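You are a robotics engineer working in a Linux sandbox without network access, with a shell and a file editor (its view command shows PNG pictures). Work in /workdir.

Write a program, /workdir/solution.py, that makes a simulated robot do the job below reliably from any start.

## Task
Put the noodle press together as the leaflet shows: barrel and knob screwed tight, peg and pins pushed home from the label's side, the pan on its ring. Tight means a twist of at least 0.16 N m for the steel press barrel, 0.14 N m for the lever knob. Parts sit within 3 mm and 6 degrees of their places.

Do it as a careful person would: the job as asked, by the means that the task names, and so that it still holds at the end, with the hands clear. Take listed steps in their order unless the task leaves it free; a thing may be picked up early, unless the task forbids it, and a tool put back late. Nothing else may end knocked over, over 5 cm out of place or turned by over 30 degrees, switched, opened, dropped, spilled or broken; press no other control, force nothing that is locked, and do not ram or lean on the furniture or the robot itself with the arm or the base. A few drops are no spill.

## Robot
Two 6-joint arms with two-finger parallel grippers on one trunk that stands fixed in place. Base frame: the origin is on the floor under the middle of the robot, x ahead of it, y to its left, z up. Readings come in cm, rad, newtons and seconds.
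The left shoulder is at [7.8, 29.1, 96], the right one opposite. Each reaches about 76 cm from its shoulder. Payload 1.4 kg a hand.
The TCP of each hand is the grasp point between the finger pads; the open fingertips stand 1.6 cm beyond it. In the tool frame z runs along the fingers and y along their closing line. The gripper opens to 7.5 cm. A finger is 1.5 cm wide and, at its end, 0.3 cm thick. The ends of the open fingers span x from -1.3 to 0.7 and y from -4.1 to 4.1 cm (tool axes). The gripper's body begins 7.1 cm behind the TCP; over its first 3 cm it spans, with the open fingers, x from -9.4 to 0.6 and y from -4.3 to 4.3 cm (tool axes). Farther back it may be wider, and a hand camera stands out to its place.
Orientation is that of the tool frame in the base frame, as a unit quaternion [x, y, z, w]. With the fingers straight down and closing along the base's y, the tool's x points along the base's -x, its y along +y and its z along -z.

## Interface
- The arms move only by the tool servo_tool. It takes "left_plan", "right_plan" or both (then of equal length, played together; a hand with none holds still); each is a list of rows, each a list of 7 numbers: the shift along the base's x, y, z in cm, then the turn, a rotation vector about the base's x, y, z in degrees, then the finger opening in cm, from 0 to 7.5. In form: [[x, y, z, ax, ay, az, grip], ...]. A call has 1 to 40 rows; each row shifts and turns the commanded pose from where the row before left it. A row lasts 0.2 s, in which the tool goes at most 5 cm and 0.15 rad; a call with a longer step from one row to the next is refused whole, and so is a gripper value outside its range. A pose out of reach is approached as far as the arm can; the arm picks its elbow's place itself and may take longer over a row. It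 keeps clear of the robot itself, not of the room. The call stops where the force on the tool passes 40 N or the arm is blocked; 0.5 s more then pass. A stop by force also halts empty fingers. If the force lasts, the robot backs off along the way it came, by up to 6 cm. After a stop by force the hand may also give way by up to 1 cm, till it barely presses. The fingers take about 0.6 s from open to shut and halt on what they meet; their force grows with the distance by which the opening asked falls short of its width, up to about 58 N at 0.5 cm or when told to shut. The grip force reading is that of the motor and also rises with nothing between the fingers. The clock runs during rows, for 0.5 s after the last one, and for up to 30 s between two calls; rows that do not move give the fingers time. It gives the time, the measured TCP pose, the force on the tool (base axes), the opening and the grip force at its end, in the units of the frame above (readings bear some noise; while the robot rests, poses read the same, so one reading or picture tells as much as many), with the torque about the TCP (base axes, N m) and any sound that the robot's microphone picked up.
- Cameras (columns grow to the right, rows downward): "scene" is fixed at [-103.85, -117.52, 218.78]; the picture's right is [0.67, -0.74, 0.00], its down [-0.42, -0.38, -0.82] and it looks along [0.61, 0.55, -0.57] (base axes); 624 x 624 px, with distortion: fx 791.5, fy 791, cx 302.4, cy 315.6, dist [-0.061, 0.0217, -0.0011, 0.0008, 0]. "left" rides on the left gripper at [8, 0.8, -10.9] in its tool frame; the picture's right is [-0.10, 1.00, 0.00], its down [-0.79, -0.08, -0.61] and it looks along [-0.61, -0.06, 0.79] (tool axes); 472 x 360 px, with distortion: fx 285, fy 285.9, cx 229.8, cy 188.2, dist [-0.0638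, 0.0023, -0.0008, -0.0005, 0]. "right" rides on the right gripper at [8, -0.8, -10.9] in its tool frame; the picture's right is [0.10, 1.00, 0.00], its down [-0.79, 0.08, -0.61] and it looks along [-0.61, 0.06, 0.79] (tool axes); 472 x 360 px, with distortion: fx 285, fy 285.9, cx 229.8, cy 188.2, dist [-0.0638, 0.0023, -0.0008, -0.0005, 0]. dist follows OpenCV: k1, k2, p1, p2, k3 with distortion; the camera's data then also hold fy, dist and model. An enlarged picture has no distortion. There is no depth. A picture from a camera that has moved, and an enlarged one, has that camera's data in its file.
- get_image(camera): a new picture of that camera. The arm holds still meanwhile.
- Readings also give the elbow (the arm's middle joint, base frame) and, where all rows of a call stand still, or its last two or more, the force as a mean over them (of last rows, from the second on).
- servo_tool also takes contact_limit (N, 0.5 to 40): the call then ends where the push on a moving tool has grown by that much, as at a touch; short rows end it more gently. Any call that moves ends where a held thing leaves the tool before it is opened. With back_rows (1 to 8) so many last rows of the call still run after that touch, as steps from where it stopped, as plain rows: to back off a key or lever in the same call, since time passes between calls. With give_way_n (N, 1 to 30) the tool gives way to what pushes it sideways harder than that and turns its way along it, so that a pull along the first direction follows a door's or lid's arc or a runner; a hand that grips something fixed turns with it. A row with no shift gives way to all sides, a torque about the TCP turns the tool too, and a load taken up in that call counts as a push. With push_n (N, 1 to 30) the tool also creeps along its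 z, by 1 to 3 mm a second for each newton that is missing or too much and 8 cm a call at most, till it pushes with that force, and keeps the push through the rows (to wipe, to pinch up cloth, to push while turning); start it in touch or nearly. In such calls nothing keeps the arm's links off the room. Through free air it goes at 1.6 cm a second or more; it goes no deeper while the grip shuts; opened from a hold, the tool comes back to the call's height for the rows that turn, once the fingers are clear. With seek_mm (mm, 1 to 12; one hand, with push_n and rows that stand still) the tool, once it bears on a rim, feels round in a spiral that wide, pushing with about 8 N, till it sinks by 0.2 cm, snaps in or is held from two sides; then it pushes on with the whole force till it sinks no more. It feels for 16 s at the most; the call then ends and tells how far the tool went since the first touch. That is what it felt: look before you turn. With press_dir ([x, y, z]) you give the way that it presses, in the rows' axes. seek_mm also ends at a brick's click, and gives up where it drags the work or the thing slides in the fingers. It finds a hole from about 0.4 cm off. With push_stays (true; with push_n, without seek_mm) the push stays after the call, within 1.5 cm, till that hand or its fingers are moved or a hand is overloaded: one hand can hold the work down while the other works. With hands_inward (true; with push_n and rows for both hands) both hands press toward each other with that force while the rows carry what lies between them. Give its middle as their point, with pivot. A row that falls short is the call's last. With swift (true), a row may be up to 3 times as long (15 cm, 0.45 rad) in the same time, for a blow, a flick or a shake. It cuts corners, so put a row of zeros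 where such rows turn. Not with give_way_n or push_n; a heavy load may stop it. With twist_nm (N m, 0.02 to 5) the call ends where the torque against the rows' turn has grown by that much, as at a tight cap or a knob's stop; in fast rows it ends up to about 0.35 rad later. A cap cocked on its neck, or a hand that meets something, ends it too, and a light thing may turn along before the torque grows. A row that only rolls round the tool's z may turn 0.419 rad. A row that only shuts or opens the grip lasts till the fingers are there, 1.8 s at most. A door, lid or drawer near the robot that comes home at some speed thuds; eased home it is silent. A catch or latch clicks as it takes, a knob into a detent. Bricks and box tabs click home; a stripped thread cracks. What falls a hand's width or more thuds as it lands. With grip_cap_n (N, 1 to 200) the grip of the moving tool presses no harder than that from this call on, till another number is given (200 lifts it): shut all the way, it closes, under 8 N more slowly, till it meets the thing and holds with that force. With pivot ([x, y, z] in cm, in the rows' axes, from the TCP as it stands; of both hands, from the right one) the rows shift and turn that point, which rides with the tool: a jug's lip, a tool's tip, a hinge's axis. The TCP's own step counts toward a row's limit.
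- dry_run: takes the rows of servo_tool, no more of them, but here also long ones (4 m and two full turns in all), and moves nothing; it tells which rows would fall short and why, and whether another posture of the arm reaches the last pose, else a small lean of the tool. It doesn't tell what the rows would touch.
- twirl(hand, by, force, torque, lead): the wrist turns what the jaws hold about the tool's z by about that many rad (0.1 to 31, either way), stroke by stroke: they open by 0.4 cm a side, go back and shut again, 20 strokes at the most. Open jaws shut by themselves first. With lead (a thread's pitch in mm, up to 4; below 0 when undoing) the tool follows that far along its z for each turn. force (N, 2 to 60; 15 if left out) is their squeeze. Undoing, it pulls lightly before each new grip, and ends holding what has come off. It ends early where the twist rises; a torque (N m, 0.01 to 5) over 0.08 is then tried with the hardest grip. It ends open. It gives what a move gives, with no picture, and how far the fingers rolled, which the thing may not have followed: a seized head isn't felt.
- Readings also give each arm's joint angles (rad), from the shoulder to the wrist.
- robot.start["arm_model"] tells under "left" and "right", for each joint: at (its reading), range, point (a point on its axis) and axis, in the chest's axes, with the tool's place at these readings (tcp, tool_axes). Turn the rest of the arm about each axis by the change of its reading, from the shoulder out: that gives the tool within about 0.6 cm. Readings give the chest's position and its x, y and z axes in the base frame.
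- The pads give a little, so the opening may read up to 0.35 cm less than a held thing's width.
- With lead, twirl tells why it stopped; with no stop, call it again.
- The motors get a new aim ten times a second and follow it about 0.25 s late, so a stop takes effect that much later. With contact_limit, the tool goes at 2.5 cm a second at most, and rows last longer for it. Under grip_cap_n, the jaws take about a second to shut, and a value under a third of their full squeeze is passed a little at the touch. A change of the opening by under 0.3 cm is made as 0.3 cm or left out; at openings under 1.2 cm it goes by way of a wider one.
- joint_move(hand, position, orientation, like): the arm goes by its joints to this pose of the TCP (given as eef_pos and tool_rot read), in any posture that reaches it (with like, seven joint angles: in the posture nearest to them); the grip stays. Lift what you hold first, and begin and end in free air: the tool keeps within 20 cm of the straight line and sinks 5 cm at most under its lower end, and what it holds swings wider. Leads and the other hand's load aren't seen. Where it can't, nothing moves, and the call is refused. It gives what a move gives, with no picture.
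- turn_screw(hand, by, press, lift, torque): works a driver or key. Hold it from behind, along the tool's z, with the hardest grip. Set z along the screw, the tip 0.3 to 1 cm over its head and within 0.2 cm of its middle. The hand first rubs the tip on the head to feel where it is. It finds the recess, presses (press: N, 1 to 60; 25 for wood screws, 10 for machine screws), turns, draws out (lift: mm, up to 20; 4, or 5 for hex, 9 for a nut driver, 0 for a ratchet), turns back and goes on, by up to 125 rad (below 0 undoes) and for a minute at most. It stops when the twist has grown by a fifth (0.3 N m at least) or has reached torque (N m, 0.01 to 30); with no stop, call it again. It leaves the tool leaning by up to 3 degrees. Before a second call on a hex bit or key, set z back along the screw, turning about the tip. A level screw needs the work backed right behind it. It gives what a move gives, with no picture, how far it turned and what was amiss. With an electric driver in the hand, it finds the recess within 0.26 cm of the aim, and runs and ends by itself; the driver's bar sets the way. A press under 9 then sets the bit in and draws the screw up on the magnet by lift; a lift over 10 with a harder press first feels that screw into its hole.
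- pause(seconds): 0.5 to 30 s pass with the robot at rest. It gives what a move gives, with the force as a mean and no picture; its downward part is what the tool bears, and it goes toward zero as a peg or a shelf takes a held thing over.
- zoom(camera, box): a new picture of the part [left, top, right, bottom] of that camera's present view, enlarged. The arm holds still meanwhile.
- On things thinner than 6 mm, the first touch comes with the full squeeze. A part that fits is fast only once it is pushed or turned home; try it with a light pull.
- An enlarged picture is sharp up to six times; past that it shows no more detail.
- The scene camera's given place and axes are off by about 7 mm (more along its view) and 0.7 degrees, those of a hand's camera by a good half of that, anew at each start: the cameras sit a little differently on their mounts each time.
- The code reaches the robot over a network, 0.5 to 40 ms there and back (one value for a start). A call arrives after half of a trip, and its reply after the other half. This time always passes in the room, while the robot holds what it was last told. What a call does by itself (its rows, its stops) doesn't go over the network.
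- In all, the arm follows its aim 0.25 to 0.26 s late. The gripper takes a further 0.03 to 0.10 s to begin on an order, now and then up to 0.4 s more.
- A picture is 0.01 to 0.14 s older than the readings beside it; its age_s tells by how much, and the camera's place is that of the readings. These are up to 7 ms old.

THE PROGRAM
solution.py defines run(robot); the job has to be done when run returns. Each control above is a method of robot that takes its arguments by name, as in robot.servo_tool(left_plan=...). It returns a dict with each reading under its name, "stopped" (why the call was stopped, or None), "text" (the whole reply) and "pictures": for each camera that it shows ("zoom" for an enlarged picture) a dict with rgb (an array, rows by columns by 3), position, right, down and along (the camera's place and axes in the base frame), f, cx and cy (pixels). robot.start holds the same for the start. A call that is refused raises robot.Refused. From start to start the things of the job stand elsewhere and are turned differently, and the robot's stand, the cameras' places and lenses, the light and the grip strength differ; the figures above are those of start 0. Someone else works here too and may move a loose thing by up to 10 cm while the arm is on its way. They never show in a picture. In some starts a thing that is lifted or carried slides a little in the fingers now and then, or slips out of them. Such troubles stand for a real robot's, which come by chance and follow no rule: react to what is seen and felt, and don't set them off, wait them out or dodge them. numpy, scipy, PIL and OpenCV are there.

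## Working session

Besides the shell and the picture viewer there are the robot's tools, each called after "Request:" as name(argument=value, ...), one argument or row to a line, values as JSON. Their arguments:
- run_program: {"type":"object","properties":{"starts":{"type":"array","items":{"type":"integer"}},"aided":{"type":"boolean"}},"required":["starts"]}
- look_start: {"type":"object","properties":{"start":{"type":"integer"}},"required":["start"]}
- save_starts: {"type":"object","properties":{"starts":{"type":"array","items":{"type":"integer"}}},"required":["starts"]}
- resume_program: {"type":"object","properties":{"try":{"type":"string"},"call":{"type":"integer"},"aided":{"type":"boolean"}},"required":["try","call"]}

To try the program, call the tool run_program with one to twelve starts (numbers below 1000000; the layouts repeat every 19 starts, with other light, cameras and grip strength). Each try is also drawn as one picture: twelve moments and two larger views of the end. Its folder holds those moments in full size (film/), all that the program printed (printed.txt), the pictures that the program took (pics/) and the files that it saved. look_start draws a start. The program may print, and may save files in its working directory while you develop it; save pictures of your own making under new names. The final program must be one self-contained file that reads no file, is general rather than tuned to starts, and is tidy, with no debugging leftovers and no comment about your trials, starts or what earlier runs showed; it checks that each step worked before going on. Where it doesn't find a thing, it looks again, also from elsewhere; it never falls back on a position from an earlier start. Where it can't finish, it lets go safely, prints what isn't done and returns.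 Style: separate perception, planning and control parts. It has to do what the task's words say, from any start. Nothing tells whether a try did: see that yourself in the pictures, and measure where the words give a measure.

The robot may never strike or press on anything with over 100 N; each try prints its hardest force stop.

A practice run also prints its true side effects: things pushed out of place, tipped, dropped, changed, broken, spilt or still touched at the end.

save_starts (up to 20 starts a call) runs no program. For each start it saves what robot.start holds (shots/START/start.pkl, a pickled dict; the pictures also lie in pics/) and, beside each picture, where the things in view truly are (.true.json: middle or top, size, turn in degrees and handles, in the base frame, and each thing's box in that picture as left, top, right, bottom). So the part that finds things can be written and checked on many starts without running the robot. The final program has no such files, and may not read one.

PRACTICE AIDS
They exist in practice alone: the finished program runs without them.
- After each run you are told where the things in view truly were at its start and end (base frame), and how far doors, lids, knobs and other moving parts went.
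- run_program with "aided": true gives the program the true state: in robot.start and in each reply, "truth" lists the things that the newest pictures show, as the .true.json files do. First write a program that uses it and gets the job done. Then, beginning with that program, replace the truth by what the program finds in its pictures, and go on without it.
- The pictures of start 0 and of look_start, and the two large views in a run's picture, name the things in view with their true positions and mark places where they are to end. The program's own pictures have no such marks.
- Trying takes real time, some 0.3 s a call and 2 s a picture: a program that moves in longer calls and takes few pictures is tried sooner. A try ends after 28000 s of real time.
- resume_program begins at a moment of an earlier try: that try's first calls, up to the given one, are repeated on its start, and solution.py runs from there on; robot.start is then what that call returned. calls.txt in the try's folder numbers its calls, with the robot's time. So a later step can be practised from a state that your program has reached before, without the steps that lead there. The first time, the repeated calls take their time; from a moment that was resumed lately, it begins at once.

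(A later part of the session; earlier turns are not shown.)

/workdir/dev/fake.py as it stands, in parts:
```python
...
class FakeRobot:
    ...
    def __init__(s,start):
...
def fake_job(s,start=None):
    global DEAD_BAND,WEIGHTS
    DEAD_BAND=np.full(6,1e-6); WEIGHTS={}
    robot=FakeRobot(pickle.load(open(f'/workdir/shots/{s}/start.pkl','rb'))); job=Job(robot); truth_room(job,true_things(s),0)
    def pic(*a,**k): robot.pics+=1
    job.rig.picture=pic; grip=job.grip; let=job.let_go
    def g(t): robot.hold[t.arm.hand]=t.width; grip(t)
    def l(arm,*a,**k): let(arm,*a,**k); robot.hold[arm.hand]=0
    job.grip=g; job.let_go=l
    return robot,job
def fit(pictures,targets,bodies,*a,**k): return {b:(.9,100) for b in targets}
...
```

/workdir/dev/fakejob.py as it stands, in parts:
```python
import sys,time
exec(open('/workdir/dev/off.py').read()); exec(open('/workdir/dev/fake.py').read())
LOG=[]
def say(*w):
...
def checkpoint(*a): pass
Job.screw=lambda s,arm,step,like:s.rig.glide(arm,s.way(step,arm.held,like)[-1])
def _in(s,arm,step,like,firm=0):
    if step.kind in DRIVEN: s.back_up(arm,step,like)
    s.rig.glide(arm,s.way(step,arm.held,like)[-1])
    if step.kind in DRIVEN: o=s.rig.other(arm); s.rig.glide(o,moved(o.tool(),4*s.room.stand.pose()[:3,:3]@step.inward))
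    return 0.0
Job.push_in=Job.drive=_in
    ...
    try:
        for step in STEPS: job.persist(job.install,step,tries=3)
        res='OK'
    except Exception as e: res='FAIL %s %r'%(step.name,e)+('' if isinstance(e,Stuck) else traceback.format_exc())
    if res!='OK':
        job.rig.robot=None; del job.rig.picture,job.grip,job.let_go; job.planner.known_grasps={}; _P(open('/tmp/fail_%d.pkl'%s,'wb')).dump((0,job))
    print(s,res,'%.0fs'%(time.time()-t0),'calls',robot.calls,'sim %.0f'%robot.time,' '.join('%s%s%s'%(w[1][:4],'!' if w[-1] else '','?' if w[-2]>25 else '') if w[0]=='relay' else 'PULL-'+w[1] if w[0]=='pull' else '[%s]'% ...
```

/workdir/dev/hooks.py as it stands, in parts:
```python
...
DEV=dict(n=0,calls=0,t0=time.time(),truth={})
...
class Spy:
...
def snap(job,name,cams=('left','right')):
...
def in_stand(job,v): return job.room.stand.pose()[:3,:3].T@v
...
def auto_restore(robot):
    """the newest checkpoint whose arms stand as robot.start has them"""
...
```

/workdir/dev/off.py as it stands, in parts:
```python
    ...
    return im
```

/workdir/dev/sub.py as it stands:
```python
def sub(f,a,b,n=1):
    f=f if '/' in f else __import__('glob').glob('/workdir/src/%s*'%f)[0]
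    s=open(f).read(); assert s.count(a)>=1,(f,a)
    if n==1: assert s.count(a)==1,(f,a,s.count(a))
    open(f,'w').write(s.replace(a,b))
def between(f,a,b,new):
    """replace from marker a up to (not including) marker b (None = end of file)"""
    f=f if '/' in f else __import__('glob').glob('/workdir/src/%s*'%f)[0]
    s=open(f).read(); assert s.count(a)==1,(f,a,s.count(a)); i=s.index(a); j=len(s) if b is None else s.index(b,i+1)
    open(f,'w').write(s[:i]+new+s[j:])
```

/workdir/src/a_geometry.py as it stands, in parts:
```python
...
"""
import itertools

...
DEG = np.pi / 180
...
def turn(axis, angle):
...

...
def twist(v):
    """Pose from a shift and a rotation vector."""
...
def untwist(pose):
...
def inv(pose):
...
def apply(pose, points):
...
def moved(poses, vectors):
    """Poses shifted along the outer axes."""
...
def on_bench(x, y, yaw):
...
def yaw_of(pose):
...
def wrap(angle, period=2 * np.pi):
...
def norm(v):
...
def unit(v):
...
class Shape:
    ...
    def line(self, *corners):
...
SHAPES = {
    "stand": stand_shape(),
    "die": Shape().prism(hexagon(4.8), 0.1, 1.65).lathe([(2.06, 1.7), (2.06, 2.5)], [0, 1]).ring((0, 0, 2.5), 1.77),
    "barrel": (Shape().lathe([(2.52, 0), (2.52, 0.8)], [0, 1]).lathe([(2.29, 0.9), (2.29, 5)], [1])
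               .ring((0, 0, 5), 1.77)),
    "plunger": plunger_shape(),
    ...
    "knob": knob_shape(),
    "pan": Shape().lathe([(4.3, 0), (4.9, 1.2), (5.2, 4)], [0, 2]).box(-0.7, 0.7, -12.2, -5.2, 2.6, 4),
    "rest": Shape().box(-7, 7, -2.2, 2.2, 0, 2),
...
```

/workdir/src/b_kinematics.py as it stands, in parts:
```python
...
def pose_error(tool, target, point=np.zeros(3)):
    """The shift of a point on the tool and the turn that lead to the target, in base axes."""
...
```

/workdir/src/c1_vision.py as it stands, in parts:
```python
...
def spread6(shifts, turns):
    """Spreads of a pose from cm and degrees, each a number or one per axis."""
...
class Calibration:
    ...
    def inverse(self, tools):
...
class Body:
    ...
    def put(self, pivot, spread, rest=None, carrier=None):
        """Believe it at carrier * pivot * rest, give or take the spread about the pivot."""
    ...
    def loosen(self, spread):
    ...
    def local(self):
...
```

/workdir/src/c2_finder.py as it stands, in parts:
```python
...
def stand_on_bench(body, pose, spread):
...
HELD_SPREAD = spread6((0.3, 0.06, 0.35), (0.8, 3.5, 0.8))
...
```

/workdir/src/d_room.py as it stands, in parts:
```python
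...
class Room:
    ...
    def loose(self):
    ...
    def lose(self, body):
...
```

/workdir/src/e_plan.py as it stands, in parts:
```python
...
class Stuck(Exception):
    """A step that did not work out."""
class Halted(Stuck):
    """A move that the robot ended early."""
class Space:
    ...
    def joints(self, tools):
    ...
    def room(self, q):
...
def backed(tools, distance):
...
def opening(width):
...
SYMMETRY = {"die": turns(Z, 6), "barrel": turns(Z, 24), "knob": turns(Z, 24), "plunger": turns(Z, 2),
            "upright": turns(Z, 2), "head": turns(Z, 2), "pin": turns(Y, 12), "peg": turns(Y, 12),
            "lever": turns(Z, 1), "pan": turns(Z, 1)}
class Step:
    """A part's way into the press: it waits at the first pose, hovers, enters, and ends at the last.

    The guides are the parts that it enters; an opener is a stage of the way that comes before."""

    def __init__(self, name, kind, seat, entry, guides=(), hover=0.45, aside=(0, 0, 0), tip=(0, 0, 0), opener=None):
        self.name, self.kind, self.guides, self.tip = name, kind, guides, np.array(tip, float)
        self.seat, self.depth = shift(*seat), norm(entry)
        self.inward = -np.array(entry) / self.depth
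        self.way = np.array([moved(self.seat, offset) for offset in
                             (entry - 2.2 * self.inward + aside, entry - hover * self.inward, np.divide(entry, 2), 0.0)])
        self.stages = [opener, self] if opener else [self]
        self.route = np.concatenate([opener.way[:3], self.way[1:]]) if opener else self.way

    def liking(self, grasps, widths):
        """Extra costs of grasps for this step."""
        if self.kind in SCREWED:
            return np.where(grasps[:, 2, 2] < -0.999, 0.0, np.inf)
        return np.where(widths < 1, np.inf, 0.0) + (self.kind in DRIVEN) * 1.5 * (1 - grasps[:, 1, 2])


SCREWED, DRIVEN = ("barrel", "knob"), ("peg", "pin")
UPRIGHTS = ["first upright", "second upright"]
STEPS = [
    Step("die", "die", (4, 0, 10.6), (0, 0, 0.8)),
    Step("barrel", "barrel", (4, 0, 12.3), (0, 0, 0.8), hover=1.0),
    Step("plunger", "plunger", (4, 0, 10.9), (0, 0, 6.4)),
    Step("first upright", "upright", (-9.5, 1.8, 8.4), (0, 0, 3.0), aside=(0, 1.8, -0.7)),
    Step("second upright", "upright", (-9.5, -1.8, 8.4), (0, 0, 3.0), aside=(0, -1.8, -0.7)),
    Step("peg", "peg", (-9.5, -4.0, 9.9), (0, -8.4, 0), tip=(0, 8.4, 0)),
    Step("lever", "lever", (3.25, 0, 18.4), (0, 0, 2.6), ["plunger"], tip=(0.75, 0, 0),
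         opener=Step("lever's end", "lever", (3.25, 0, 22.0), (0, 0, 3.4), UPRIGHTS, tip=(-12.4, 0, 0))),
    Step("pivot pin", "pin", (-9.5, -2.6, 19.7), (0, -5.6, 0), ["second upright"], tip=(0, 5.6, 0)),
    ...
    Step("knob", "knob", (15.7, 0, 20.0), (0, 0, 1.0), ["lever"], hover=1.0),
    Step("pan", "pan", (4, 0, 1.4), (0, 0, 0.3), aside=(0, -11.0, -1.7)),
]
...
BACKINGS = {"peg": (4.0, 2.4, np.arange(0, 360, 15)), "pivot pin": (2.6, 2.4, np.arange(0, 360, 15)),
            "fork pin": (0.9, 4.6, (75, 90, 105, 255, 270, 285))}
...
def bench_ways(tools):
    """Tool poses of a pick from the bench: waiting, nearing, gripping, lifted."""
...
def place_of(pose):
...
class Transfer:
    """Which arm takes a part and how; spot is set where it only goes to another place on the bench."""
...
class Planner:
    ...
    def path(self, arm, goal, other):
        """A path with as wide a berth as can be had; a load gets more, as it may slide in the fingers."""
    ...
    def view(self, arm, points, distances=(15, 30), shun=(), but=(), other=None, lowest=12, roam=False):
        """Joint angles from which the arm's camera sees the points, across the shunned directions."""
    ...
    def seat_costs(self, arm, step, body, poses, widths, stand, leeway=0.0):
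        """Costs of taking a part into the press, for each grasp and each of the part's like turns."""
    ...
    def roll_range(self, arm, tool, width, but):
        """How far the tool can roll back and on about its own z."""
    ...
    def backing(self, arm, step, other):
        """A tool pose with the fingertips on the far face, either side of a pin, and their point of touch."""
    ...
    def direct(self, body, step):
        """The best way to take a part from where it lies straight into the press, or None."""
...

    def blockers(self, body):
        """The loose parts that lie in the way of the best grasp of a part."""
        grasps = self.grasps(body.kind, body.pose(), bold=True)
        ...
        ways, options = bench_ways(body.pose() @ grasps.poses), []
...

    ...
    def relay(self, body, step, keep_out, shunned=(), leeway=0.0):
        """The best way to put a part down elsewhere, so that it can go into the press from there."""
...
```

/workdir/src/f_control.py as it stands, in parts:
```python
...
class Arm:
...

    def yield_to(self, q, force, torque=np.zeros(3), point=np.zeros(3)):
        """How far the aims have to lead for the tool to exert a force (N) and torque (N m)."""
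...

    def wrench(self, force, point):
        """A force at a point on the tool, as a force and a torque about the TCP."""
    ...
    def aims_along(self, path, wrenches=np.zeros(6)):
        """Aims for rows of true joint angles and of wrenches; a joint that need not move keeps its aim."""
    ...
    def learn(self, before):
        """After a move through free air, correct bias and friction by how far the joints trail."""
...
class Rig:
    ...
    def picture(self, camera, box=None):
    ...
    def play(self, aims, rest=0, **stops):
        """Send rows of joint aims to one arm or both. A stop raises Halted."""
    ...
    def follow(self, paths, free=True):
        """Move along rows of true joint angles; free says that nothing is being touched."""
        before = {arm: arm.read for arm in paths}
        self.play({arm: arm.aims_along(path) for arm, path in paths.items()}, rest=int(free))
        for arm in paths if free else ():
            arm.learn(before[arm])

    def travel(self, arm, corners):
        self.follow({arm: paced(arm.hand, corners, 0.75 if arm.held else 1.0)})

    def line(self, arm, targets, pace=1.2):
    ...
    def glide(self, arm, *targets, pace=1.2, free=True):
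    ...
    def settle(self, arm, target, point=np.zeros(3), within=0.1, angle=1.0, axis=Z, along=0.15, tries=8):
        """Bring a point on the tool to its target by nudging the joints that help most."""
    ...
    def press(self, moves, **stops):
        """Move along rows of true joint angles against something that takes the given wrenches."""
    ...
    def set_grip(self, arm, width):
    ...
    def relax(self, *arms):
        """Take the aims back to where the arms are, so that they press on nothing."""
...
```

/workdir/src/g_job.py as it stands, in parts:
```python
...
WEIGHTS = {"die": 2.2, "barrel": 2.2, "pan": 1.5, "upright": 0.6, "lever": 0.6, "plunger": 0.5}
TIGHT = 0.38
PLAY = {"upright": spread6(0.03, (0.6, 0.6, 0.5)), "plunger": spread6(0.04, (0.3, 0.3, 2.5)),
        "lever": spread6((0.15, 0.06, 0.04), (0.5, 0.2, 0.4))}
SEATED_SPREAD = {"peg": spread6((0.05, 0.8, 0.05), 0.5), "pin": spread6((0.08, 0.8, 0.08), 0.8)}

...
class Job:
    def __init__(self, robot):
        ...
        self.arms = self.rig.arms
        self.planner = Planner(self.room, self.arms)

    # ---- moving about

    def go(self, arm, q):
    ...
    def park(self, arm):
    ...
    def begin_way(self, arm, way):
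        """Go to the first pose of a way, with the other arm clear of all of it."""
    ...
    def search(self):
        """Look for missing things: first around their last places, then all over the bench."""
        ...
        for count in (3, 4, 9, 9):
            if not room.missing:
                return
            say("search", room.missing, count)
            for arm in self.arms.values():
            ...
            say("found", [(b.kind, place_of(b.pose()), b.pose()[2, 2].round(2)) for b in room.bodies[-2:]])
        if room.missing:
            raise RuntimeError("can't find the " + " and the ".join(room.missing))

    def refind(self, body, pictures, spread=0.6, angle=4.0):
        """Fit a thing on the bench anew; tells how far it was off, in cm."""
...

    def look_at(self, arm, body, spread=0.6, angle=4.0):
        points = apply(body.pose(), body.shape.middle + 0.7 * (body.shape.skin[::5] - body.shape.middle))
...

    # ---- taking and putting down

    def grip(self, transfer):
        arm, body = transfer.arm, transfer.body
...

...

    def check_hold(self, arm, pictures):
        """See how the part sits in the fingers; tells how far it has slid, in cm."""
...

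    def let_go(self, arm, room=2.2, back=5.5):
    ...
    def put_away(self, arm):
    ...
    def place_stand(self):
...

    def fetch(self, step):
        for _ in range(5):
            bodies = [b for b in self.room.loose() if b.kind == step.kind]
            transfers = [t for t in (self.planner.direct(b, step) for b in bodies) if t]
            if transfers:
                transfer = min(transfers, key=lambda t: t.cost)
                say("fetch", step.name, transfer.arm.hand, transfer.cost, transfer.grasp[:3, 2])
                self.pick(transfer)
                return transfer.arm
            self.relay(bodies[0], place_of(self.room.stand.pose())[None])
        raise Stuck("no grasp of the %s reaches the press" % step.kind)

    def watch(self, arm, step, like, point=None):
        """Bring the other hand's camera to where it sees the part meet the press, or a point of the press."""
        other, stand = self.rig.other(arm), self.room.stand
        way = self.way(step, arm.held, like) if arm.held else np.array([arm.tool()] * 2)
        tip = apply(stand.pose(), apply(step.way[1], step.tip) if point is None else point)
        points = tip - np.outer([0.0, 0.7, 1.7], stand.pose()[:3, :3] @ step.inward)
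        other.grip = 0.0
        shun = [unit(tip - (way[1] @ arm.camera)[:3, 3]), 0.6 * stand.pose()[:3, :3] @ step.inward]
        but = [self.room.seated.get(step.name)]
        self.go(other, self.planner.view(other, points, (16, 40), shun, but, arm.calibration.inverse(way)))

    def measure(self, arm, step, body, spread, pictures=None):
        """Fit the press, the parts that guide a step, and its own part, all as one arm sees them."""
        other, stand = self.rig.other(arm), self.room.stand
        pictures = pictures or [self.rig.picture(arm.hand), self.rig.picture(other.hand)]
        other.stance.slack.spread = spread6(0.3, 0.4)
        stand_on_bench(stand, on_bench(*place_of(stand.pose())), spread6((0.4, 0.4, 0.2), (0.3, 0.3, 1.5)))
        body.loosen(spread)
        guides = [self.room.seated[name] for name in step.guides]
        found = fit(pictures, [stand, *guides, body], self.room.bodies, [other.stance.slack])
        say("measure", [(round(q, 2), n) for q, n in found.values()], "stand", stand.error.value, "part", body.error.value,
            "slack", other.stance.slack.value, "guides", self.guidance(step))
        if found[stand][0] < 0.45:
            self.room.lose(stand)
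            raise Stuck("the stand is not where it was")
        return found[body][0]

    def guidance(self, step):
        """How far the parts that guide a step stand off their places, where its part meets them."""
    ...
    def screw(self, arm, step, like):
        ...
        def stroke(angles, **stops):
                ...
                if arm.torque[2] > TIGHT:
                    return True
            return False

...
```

```bash
cd /workdir && python3 - <<'E'
import sys; sys.path.insert(0,'/workdir/dev')
from sub import *
between('g_','''    def fetch(self, step):''',None,'''    def fetch(self, step):
        """Take up a step's part in a grasp that serves at the press, from a better place if need be."""
        self.place_stand()
        for _ in range(5):
            bodies = [b for b in self.room.loose() if b.kind == step.kind]
            if not bodies:
                self.room.missing.append(step.kind)
                raise Stuck("can't find the " + step.kind)
            transfers = [t for t in (self.planner.direct(b, step) for b in bodies) if t]
            if transfers:
                transfer = min(transfers, key=lambda t: t.cost)
                say("fetch", step.name, transfer.arm.hand, transfer.cost, transfer.grasp[:3, 2])
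                self.pick(transfer)
                return transfer.arm
            self.relay(bodies[self.planner.random.integers(len(bodies))], place_of(self.room.stand.pose())[None])
        raise Stuck("no grasp of the %s reaches the press" % step.kind)

    def inward(self, step):
        return self.room.stand.pose()[:3, :3] @ step.inward

    def guidance(self, step):
        """How far the parts that guide a step stand off their places, where its part meets them."""
        tip = apply(step.way[1], step.tip)
        guides = [self.room.seated[name] for name in step.guides]
        offset = sum((apply(b.pivot @ twist(b.error.value) @ inv(b.pivot), tip) - tip for b in guides), np.zeros(3))
        return offset / max(len(guides), 1)

    def way(self, arm, step):
        """The tool's poses on its part's way into the press, and the part's tip on the tool."""
        held = arm.held.local()
        return self.room.stand.pose() @ moved(step.way, self.guidance(step)) @ inv(held), apply(held, step.tip)

    def shortfall(self, arm, step):
        way, tip = self.way(arm, step)
        return pose_error(arm.tool(), way[-1], tip)[:3] @ self.inward(step)

    def is_fast(self, arm, step):
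        """Whether the held part has gone so far that the press holds it too."""
        return step.kind in FAST and self.shortfall(arm, step) < step.depth - FAST[step.kind]

    def watch(self, arm, step, point=None):
        """Bring the other hand's camera to where it sees the part meet the press, or a point of the press."""
        other, inward = self.rig.other(arm), self.inward(step)
        way = self.way(arm, step)[0] if arm.held else np.array([arm.tool()] * 2)
        tip = apply(self.room.stand.pose(), apply(step.way[1], step.tip) if point is None else point)
        points = tip - np.outer([0.0, 1.5, 4.0] if arm.held and step.kind in DRIVEN else [0.0, 0.7, 1.7], inward)
        shun = [unit(tip - (way[1] @ arm.camera)[:3, 3]), 0.6 * inward]
        other.grip = 0.0
        self.go(other, self.planner.view(other, points, (16, 40), shun, [self.room.seated.get(step.name)],
                                         arm.calibration.inverse(way), lowest=30 if step.kind == "pin" else 12))

    def measure(self, arm, step, body, spread, pictures=None):
        """Fit the press, the parts that guide a step, and its own part, all as one arm sees them."""
        other, stand = self.rig.other(arm), self.room.stand
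        pictures = pictures or [self.rig.picture(arm.hand), self.rig.picture(other.hand)]
        other.stance.slack.spread = spread6(0.3, 0.4)
        stand_on_bench(stand, on_bench(*place_of(stand.pose())), spread6((0.4, 0.4, 0.2), (0.3, 0.3, 1.5)))
        body.loosen(spread)
        guides = [self.room.seated[name] for name in step.guides]
        found = fit(pictures, [stand, *guides, body], self.room.bodies, [other.stance.slack])
        say("measure", [(round(q, 2), n) for q, n in found.values()], "stand", stand.error.value, "part", body.error.value,
            "slack", other.stance.slack.value, "guides", self.guidance(step))
        if found[stand][0] < 0.45:
            self.room.lose(stand)
            raise Stuck("the stand is not where it was")
        return found[body][0]

    def line_up(self, arm, step):
        """Bring the held part to wait before its place, in that of its like turns which suits the arm best."""
        stand, body, other = self.room.stand, arm.held, self.rig.other(arm)
        for _ in range(3):
            costs = self.planner.seat_costs(arm, step, body, inv(body.local())[None], np.array([arm.held_width]),
                                            stand.pose(), leeway=0.7 if step.kind in DRIVEN else 0.3)[0]
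            say("line up", step.name, costs.min())
            if np.isinf(costs.min()):
                break
            body.rest = body.rest @ inv(SYMMETRY[step.kind][costs.argmin()])
            self.begin_way(arm, stand.pose() @ step.route @ inv(body.local()))
            self.watch(arm, step.stages[0])
            pictures = [self.rig.picture(arm.hand), self.rig.picture(other.hand)]
            if self.check_hold(arm, pictures) < 1.2:
                self.measure(arm, step.stages[0], body, HELD_SPREAD, pictures)
                return
        self.put_away(arm)
        raise Stuck("the %s sits badly in the fingers" % body.kind)

    def aim(self, arm, step, aside):
        """Bring the held part to hover right before its place."""
        for _ in range(3):
            way, tip = self.way(arm, step)
            target, inward = moved(way[1], aside), self.inward(step)
            if norm(pose_error(arm.tool(), target)[:3]) > 0.5:
                self.rig.glide(arm, target, pace=0.6)
            self.rig.settle(arm, target, tip, within=0.07, angle=0.8, axis=inward, along=0.2)
            self.measure(arm, step, arm.held, 0.5 * HELD_SPREAD)
            way, tip = self.way(arm, step)
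            miss = pose_error(arm.tool(), moved(way[1], aside), tip)
            say("miss", in_stand(self, miss[:3]), in_stand(self, miss[3:]) / DEG)
            if norm(np.cross(miss[:3], inward)) < 0.12 and norm(miss[3:]) < 1.5 * DEG:
                break

    def push_in(self, arm, step):
        """Advance the part with as much force as it takes; tells whether it has passed the rim."""
        (*_, goal), tip = self.way(arm, step)
        inward, force, sliding = self.inward(step), 0.0, 0.0
        miss = pose_error(arm.tool(), goal, tip)[:3]
        for _ in range(24):
            before = miss @ inward
            entered = before < step.depth - 0.4
            aim = max(before - 1.2 if entered else step.depth - 0.8, -0.25)
            target = moved(goal, -aim * inward) if entered else moved(arm.tool(), miss - aim * inward)
            self.rig.press({arm: (self.rig.line(arm, [target], 0.4), arm.wrench(force * inward, tip))})
            miss = pose_error(arm.tool(), goal, tip)[:3]
            short = miss @ inward
            say("push", round(force, 1), "at", in_stand(self, -miss), in_stand(self, pose_error(goal, arm.tool())[3:]) / DEG, "F", in_stand(self, arm.force))
            sliding = force if before - short > 0.3 else sliding
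            most = sliding + step.firm if short < 0.2 else 24.0 if short < step.depth - 0.4 else 12.0
            astray = short > step.depth - 0.4 and norm(np.cross(miss, inward)) > 0.25
            if before - short < 0.1 and (astray or force >= most) or short < 0.3 and not step.firm:
                break
            force = np.clip(force + min(5 * (short - aim - 0.15), 4) + 4 * (short < 0.2), 0, max(most, force))
        if step.snug.any() and short < 0.3:
            self.rig.glide(arm, moved(arm.tool(), self.room.stand.pose()[:3, :3] @ step.snug), pace=0.2, free=False)
        return short < max(step.depth - 0.45, 0.3)

    def back_up(self, arm, step):
        """Bring the other hand's fingertips to the far face of the press; gives its pose and their point."""
        other, stand, inward = self.rig.other(arm), self.room.stand, self.inward(step)
        tool, touch = self.planner.backing(other, step, arm.calibration.inverse(self.way(arm, step)[0][1:]))
        other.grip = BACKINGS[step.name][1]
        self.go(other, other.calibration.inverse(moved(tool, 4.0 * inward)))
        self.rig.glide(other, moved(tool, 1.5 * inward), pace=0.8)
        other.stance.slack.spread = spread6(0.3, 0.4)
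        seen = fit([self.rig.picture(other.hand)], [stand, *self.room.seated.values()], self.room.bodies, [other.stance.slack], fixed=True)
        say("backer", [(round(q, 2), n) for q, n in seen.values()], other.stance.slack.value, (inv(stand.pose()) @ tool)[:3, :3].T.ravel())
        tool = tool @ inv(twist(other.stance.slack.value))
        self.rig.glide(other, moved(tool, 0.3 * inward), pace=0.5)
        self.rig.settle(other, moved(tool, 0.2 * inward), touch, within=0.25, angle=2.0, axis=inward, along=0.15, tries=3)
        return tool, touch

    def drive(self, arm, step, at_rim):
        """Push a peg or pin in while the other hand pushes back; tells whether it has passed the rim."""
        (*_, goal), tip = self.way(arm, step)
        other, inward, short = self.rig.other(arm), self.inward(step), self.shortfall(arm, step)
        tool, touch = self.back_up(arm, step)
        force, balance, sliding, entered = 0.0, 0.0, 0.0, False
        try:
            for _ in range(60):
                before, target = short, moved(goal, -max(short - (0.7 if short > step.depth else 0.5), -0.3) * inward)
                self.rig.press({arm: (self.rig.line(arm, [target], 0.3), arm.wrench(force * inward, tip)),
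                                other: (other.joints()[None], other.wrench(-max(force + balance, 0) * inward, touch))})
                miss = pose_error(arm.tool(), goal, tip)[:3]
                yielded = pose_error(tool, other.tool(), touch)[:3] @ inward
                short = miss @ inward + max(yielded, 0) * (force > 3)
                say("drive", force, balance, "at", in_stand(self, -miss), in_stand(self, pose_error(goal, arm.tool())[3:]) / DEG, "F", in_stand(self, arm.force),
                    "back", in_stand(self, pose_error(tool, other.tool(), touch)[:3]), "F", in_stand(self, other.force))
                balance = np.clip(balance + 4 * (yielded - np.clip(yielded, -0.35, 0.15)) * (force > 0), -3, 5)
                entered = short < step.depth - 0.4 - FLEX * force
                most = max(sliding + 6, 12) if short < 0.25 else 30 if entered else at_rim
                stalled = before - short < 0.2
                if stalled and force >= most or norm(np.cross(miss, inward)) > 0.8 or yielded > 1.2:
                    break
                force, sliding = force + 2.0 * stalled, force if short > 0.5 else sliding
        finally:
            self.rig.relax(arm, other)
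            self.rig.glide(other, moved(other.tool(), 4.0 * inward), free=False)
        return entered and self.is_fast(arm, step)

    def screw(self, arm, step):
        """Turn the part on stroke by stroke till it withstands the tightening torque."""
        body, goal = arm.held, self.way(arm, step)[0][-1]
        seat, grasp, down = goal @ body.local(), inv(body.local()), np.r_[-3 * Z, 0, 0, 0]
        self.park(self.rig.other(arm))
        back, on = self.planner.roll_range(arm, goal, arm.held_width + 1.6, [body])
        say("range", back, on)

        def rolled():
            return wrap(yaw_of(goal) - yaw_of(arm.tool()) - (back + on) / 2) + (back + on) / 2

        def arc(start, end, pace, height):
            angles = np.linspace(start, end, int(abs(end - start) / pace) + 2)
            return arm.calibration.inverse(np.array([moved(seat @ turn(Z, -a) @ grasp, height * Z) for a in angles]))

        def stroke(angles, **stops):
            """Turn on through some angles; tells whether the torque has come."""
            height = max((arm.tool() - goal)[2, 3], 0)
            for start, end in zip(angles, angles[1:]):
                self.rig.press({arm: (arc(start, end, 0.05, height)[1:], down)}, **stops)
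                say('stroke at', pose_error(goal, arm.tool())[:3], 'roll %.3f' % rolled(), 'F', arm.force, 'T', arm.torque, 'w', arm.width)
                if norm((arm.tool() - goal)[:2, 3]) > 1.0:
                    raise Halted("the fingers walk off")
                if arm.torque[2] > TIGHT:
                    return True
            return False

        def regrip(angle):
            self.rig.relax(arm)
            self.rig.set_grip(arm, arm.held_width + 1.6)
            self.rig.follow({arm: arc(rolled(), angle, 0.12, 0.3)}, free=False)
            self.rig.set_grip(arm, 0.0)
            if not arm.holds():
                raise Stuck("the %s has left the fingers" % body.kind)

        self.rig.glide(arm, moved(goal, min(step.depth - 0.3, self.shortfall(arm, step)) * Z), pace=0.3, free=False)
        arm.weight = 0.0
        for _ in range(20):
            try:
                stroke(np.linspace(rolled(), on, 4), twist_nm=0.2)
                resists = arm.torque[2] > TIGHT
            except Halted:
                resists = True
            if resists:
                regrip(max(back, rolled() - 0.6))
                if stroke(rolled() + 0.035 * np.arange(8)):
                    return True
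            regrip(back)
        raise Stuck("the %s does not tighten" % body.kind)

    def enter(self, arm, step):
        """Take the held part through one stage of its way, with new aims as long as it stays on the rim."""
        for attempt in range(5):
            inward = self.inward(step)
            if not self.is_fast(arm, step):
                self.aim(arm, step, np.cross(inward, self.planner.random.normal(size=3)) * 0.03 * attempt)
            if step.kind in SCREWED:
                return self.screw(arm, step)
            passed = self.drive(arm, step, 6 + 3 * attempt) if step.kind in DRIVEN else self.push_in(arm, step)
            say("inserted", step.name, passed, "short by", self.shortfall(arm, step))
            if passed:
                return
            self.rig.glide(arm, moved(arm.tool(), (self.shortfall(arm, step) - step.depth - 0.5) * inward), pace=0.3, free=False)
            self.watch(arm, step)
        raise Stuck("the %s does not go in" % step.name)

    def insert(self, arm, step):
        """Take the held part to its seat and let go. On trouble, draw it out again unless it is fast."""
        try:
            if len(step.stages) > 1 and self.shortfall(arm, step.stages[0]) > 0.3:
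                self.enter(arm, step.stages[0])
                self.watch(arm, step)
            self.enter(arm, step)
        except (Stuck, self.rig.robot.Refused):
            self.rig.relax(*self.arms.values())
            if arm.holds() and not self.is_fast(arm, step):
                self.rig.glide(arm, *self.room.stand.pose() @ step.route[1::-1] @ inv(arm.held.local()), free=False)
            else:
                self.release(arm, step)
            raise
        self.release(arm, step)

    def release(self, arm, step):
        short = np.clip(self.shortfall(arm, step), 0, step.depth) * (step.kind not in SCREWED)
        arm.held.put(moved(step.seat, -short * step.inward), spread6(0.3, 3), carrier=self.room.stand)
        self.room.seated[step.name] = arm.held
        self.let_go(arm, step.opening, 4.0)

    def inspect(self, arm, step):
        """Look at a part in the press, if need be from several sides; gives how far it is off its seat, in cm."""
        body, looks = self.room.seated[step.name], []
        believed = body.local()
        for attempt in range(3):
            if attempt or step.kind in SCREWED + DRIVEN + ("pan",):
                self.watch(arm, step, apply(believed, np.zeros(3) if step.kind in DRIVEN else body.shape.middle))
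            body.put(believed, SEATED_SPREAD.get(step.kind, spread6(0.3, 3)), carrier=self.room.stand)
            quality = self.measure(arm, step, body, body.error.spread * (1 + (attempt and not looks)))
            off = untwist(inv(step.seat) @ body.local())
            middle = apply(body.local(), step.middle) - apply(step.seat, step.middle)
            say("inspect", step.name, quality, middle, off[3:] / DEG)
            if quality > 0.35:
                looks.append((max(norm(middle), norm(off[3:]) / (18 * DEG)), body.local()))
                if looks[-1][0] < step.tolerance or len(looks) == 2:
                    break
        if not looks:
            del self.room.seated[step.name]
            self.room.lose(body)
            raise Stuck("the %s is not in the press" % step.name)
        off, pose = min(looks, key=lambda look: look[0])
        body.put(pose, spread6(0.1, 1), carrier=self.room.stand)
        return off

    def retake(self, step):
        """Grip a part again that is in the press."""
        body = self.room.seated[step.name]
        transfer = self.planner.mending(body, step)
        arm = transfer.arm
        arm.grip = transfer.width + step.opening
        self.begin_way(arm, backed(body.pose() @ transfer.grasp, 4.0)[None])
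        self.watch(arm, step, apply(body.local(), body.shape.middle))
        self.inspect(arm, step)
        self.close_on(transfer)
        self.take_up(transfer)
        del self.room.seated[step.name]
        return arm

    def install(self, step):
        """One try at a step; a part that is left off its seat is taken again on the next."""
        mending = step.name in self.room.seated
        if mending:
            arm = self.retake(step)
        else:
            arm = next((a for a in self.arms.values() if a.held), None)
            if arm and arm.held.kind != step.kind:
                arm = self.put_away(arm)
            arm = arm or self.fetch(step)
            self.line_up(arm, step)
        self.insert(arm, step)
        if self.inspect(arm, step) > step.tolerance + 0.1 * mending * self.planner.unrest:
            raise Stuck("the %s is off its seat" % step.name)
        self.room.seated[step.name].put(step.seat, PLAY.get(step.kind, spread6(0.04, 0.3)), carrier=self.room.stand)
        self.done.append(step)

    # ---- the whole job

    def recover(self):
        """Press on nothing any more, and notice what has left the fingers."""
        self.rig.relax(*self.arms.values())
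        for arm in self.arms.values():
            if arm.held and not arm.holds():
                self.room.lose(arm.held)
                arm.held = None

    def persist(self, action, *arguments, tries=10):
        """Try something again and again, less choosy each time, and find what has gone missing in between."""
        for attempt in range(tries):
            self.planner.unrest = 0.5 * attempt
            try:
                if attempt:
                    self.recover()
                self.search()
                return action(*arguments)
            except (Stuck, self.rig.robot.Refused) as trouble:
                say("TROUBLE", trouble)
                if attempt == tries - 1:
                    raise

    def stand_back(self):
        """Put down what is still held, and take both hands away from the work."""
        for arm in self.arms.values():
            for action in (lambda: arm.held and self.put_away(arm), lambda: self.park(arm)):
                with contextlib.suppress(Stuck, self.rig.robot.Refused):
                    self.persist(action, tries=3)
''')
sub('g_','''        self.planner = Planner(self.room, self.arms)
''','''        self.planner = Planner(self.room, self.arms)
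        self.done = []
''')
sub('g_','''TIGHT = 0.38
''','''TIGHT = 0.38
FLEX = 0.022
FAST = {"peg": 0.9, "pin": 0.9, "plunger": 0.7, "barrel": 0.0, "knob": 0.0}
''')
sub('g_','''            if not room.missing:
                return
            say("search"''','''            if not room.missing or room.stand is None:
                return
            say("search"''')
sub('g_','''        if room.missing:
            raise RuntimeError("can't find the " + " and the ".join(room.missing))
''','''        if "stand" in room.missing:
            raise Stuck("can't find the stand")
        say("GIVEN UP", room.missing)
        room.missing, room.last_seen = [], []
''')
between('g_','''    def grip(self, transfer):''','''    def check_hold(''','''    def close_on(self, transfer):
        """From before a thing, go in and shut the fingers on it."""
        arm, body = transfer.arm, transfer.body
        tool, before = body.pose() @ transfer.grasp, arm.grip
        self.rig.glide(arm, backed(tool, 2.5))
        self.rig.glide(arm, tool, pace=0.8)
        self.rig.settle(arm, tool, within=0.16, angle=2.0, along=0.13, tries=3)
        self.rig.set_grip(arm, 0.0)
        say("grip", body.kind, arm.hand, arm.width, pose_error(arm.tool(), tool))
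        if not max(transfer.width - 0.55, 0.3 * transfer.width) < arm.width < transfer.width + 0.3:
            self.rig.set_grip(arm, before)
            self.rig.glide(arm, backed(tool, 5.0))
            raise Stuck("missed the " + body.kind)

    def grip(self, transfer):
        arm, body = transfer.arm, transfer.body
        arm.grip = opening(transfer.width)
        self.begin_way(arm, bench_ways(body.pose() @ transfer.grasp)[:3])
        if self.refind(body, [self.rig.picture(arm.hand)]) > 1.5:
            self.room.lose(body)
            raise Stuck("the %s has moved" % body.kind)
        self.close_on(transfer)

    def take_up(self, transfer):
        arm, body = transfer.arm, transfer.body
        off = untwist(inv(arm.tool()) @ body.pose() @ transfer.grasp) * (1, 0, 1, 0, 1, 0)
        body.put(twist(off), HELD_SPREAD, inv(transfer.grasp), arm)
        arm.held, arm.weight, arm.held_width = body, WEIGHTS.get(body.kind, 0.2), transfer.width

    def pick(self, transfer):
        self.grip(transfer)
        self.take_up(transfer)
        self.rig.glide(transfer.arm, moved(transfer.arm.tool(), 3.5 * Z), pace=0.9)

''')
between('g_','''    def look_at(self''','''    # ---- taking and''','')
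sub('f_','''    def yield_to(self''','''    def holds(self):
        return self.width > 0.3 * self.held_width

    def yield_to(self''')
sub('f_','''        before = {arm: arm.read for arm in paths}
        self.play({arm: arm.aims_along(path) for arm, path in paths.items()}, rest=int(free))
        for arm in paths if free else ():
            arm.learn(before[arm])
''','''        before = {arm: arm.read for arm in paths}
        self.play({arm: arm.aims_along(path) for arm, path in paths.items()}, rest=int(free))
        for arm in paths:
            if arm.held and not arm.holds():
                raise Halted("the %s has slipped out" % arm.held.kind)
            if free:
                arm.learn(before[arm])
''')
between('e_','''    def __init__(self, name, kind, seat, entry''','''        self.seat, self.depth''','''    def __init__(self, name, kind, seat, entry, guides=(), hover=0.45, aside=(0, 0, 0), tip=(0, 0, 0), opener=None,
                 firm=4.0, snug=(0, 0, 0), opening=0.9, tolerance=0.26):
        self.name, self.kind, self.guides, self.tip = name, kind, guides, np.array(tip, float)
        self.firm, self.snug, self.opening, self.tolerance = firm, np.array(snug, float), opening, tolerance
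        self.middle = np.zeros(3) if kind in DRIVEN else SHAPES[kind].middle * (0, 0, 1)
''')
sub('e_','''    The guides are the parts that it enters; an opener is a stage of the way that comes before."""''','''    The guides are the parts that it enters; an opener is a stage of the way that comes before.
    At the end it is pressed firm (N) and shifted snug (cm), then the fingers part by the opening."""''')
sub('e_','''["plunger"], tip=(0.75, 0, 0),
         opener=Step("lever's end", "lever", (3.25, 0, 22.0), (0, 0, 3.4), UPRIGHTS, tip=(-12.4, 0, 0))),''','''["plunger"], tip=(0.75, 0, 0), snug=(-0.25, 0, 0),
         opener=Step("lever's end", "lever", (3.25, 0, 22.0), (0, 0, 3.4), UPRIGHTS, tip=(-12.4, 0, 0), firm=0)),''')
sub('e_','''Step("pan", "pan", (4, 0, 1.4), (0, 0, 0.3), aside=(0, -11.0, -1.7)),''','''Step("pan", "pan", (4, 0, 1.5), (0, 0, 0.1), aside=(0, -11.0, -1.5), firm=0, opening=3.0, tolerance=0.19),''')
sub('e_','''    def blockers(self, body):''','''    def mending(self, body, step):
        """The best grasp of a part that is in the press."""
        grasps, options = self.grasps(body.kind, np.eye(4)), []
        costs = grasps.costs + step.liking(grasps.poses, grasps.widths) + self.unrest * self.random.random(len(grasps.costs))
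        few = np.flatnonzero(np.isfinite(costs))
        for arm in self.arms.values():
            found = costs[few, None] + self.seat_costs(arm, step, body, grasps.poses[few], grasps.widths[few], self.room.stand.pose())
            i, k = np.unravel_index(found.argmin(), found.shape)
            options.append(Transfer(body, arm, SYMMETRY[body.kind][k] @ grasps.poses[few[i]], grasps.widths[few[i]], found.min()))
        best = min(options, key=lambda t: t.cost)
        if np.isinf(best.cost):
            raise Stuck("no way to take the %s again" % step.name)
        return best

    def blockers(self, body):''')
sub('a_','-12.2, -5.2, 2.6, 4)','-12.3, -5.2, 2.6, 4)')
E
head -20 src/a_geometry.py
cat > dev/exp1.py <<'E'
def run(robot):
    robot=Spy(robot); job=None
    try:
        if robot.start['time']>0: job=auto_restore(robot); upgrade(job)
        else:
            job=Job(robot); job.persist(job.take_stock)
            say([(b.kind,place_of(b.pose()).round(2)) for b in job.room.bodies],job.room.missing)
            checkpoint(job,'cal')
        if not job.room.seated: job.persist(job.place_stand); checkpoint(job,'stand')
        for step in STEPS[len(job.done):]: job.persist(job.install,step); checkpoint(job,step.name)
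    except Exception as e: say(traceback.format_exc()); print(repr(e))
    try:
        if len(job.done)==12: last_look(job)
        job.stand_back()
    except Exception as e: say(traceback.format_exc()); print(repr(e))
    print('END',DEV['calls'],len(job.done))
def last_look(job):
    arm=job.arms['left']; job.park(job.arms['right']); arm.grip=0.0
    job.go(arm,job.planner.view(arm,apply(job.room.stand.pose(),[(2,-4,12),(4,-5,4),(15,0,22)]),(42,55),[job.room.stand.pose()[:3,0],Z],lowest=15)); snap(job,'end',['left'])
def upgrade(job):
    if not hasattr(job,'done'): job.done=[s for s in STEPS if s.name in job.room.seated]
    job.planner.unrest=0.0
E
python3 - <<'E'
s=open('/workdir/dev/fakejob.py').read()
s=s.replace("lambda s,arm,step,like:s.rig.glide(arm,s.way(step,arm.held,like)[-1])","lambda s,arm,step:s.rig.glide(arm,s.way(arm,step)[0][-1])").replace("def _in(s,arm,step,like,firm=0)","def _in(s,arm,step,firm=0)").replace("s.back_up(arm,step,like)","s.back_up(arm,step)").replace("s.way(step,arm.held,like)[-1]","s.way(arm,step)[0][-1]").replace("    return 0.0","    return True")
s=s.replace("        for step in STEPS: job.persist(job.install,step,tries=3)","        for step in STEPS:\n            job.persist(job.install,step,tries=3)\n            if os.environ.get('MEND'): job.persist(job.install,step,tries=3)\n        job.stand_back()").replace("del job.rig.picture,job.grip,","del job.rig.picture,job.close_on,")
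open('/workdir/dev/fakejob.py','w').write(s)
s=open('/workdir/dev/fake.py').read().replace("grip=job.grip;","grip=job.close_on;").replace("job.grip=g;","job.close_on=g;")
open('/workdir/dev/fake.py','w').write(s)
E
sed -i 's/^import itertools$/import contextlib\nimport itertools/' src/a_geometry.py
export OMP_NUM_THREADS=1 OPENBLAS_NUM_THREADS=1; (python3 dev/fakejob.py 0 2 4 6  > /tmp/a.txt 2>&1 &  MEND=1 python3 dev/fakejob.py 1 3 5  > /tmp/b.txt 2>&1; wait); cat /tmp/a.txt /tmp/b.txt | cut -c1-300
```

```text
"""Assemble the noodle press with two soft arms.

Parts of this file: geometry and part models, kinematics, perception, planning, control, the job.
Lengths are in cm, angles in rad, poses are 4 x 4 matrices in the base frame.
"""
import itertools

import cv2
import numpy as np
from scipy.spatial import ConvexHull, cKDTree
from scipy.spatial.transform import Rotation

# ======================================================================================
# Geometry
# ======================================================================================

BENCH = 74.0
X, Y, Z = np.eye(3)
DEG = np.pi / 180

0 OK 22s calls 342 sim 752 plun upri leve peg | | | | upri | | | pin | pin | head | knob | pan | 
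2 OK 22s calls 339 sim 772 die leve? pan | | | | upri | | leve | pin | pin! | PULL-head PULL-head head | knob | | 
4 OK 14s calls 311 sim 719 die | barr | | upri | upri | peg! | | | pin | head | knob | | 
6 OK 18s calls 318 sim 706 die leve pin | | | | | peg | | | pin | PULL-head PULL-head PULL-head PULL-head head | knob | | 
1 OK 30s calls 475 sim 1007 leve | | | | upri | peg | | | | PULL-head PULL-head PULL-head PULL-head PULL-head PULL-head head | knob | pan | 
3 OK 19s calls 490 sim 1012 die upri leve? | | | | | peg | leve | pin | pin | head | knob | pan | 
5 OK 18s calls 426 sim 904 leve | | | | | | | pin | pin | head | knob | | 
```

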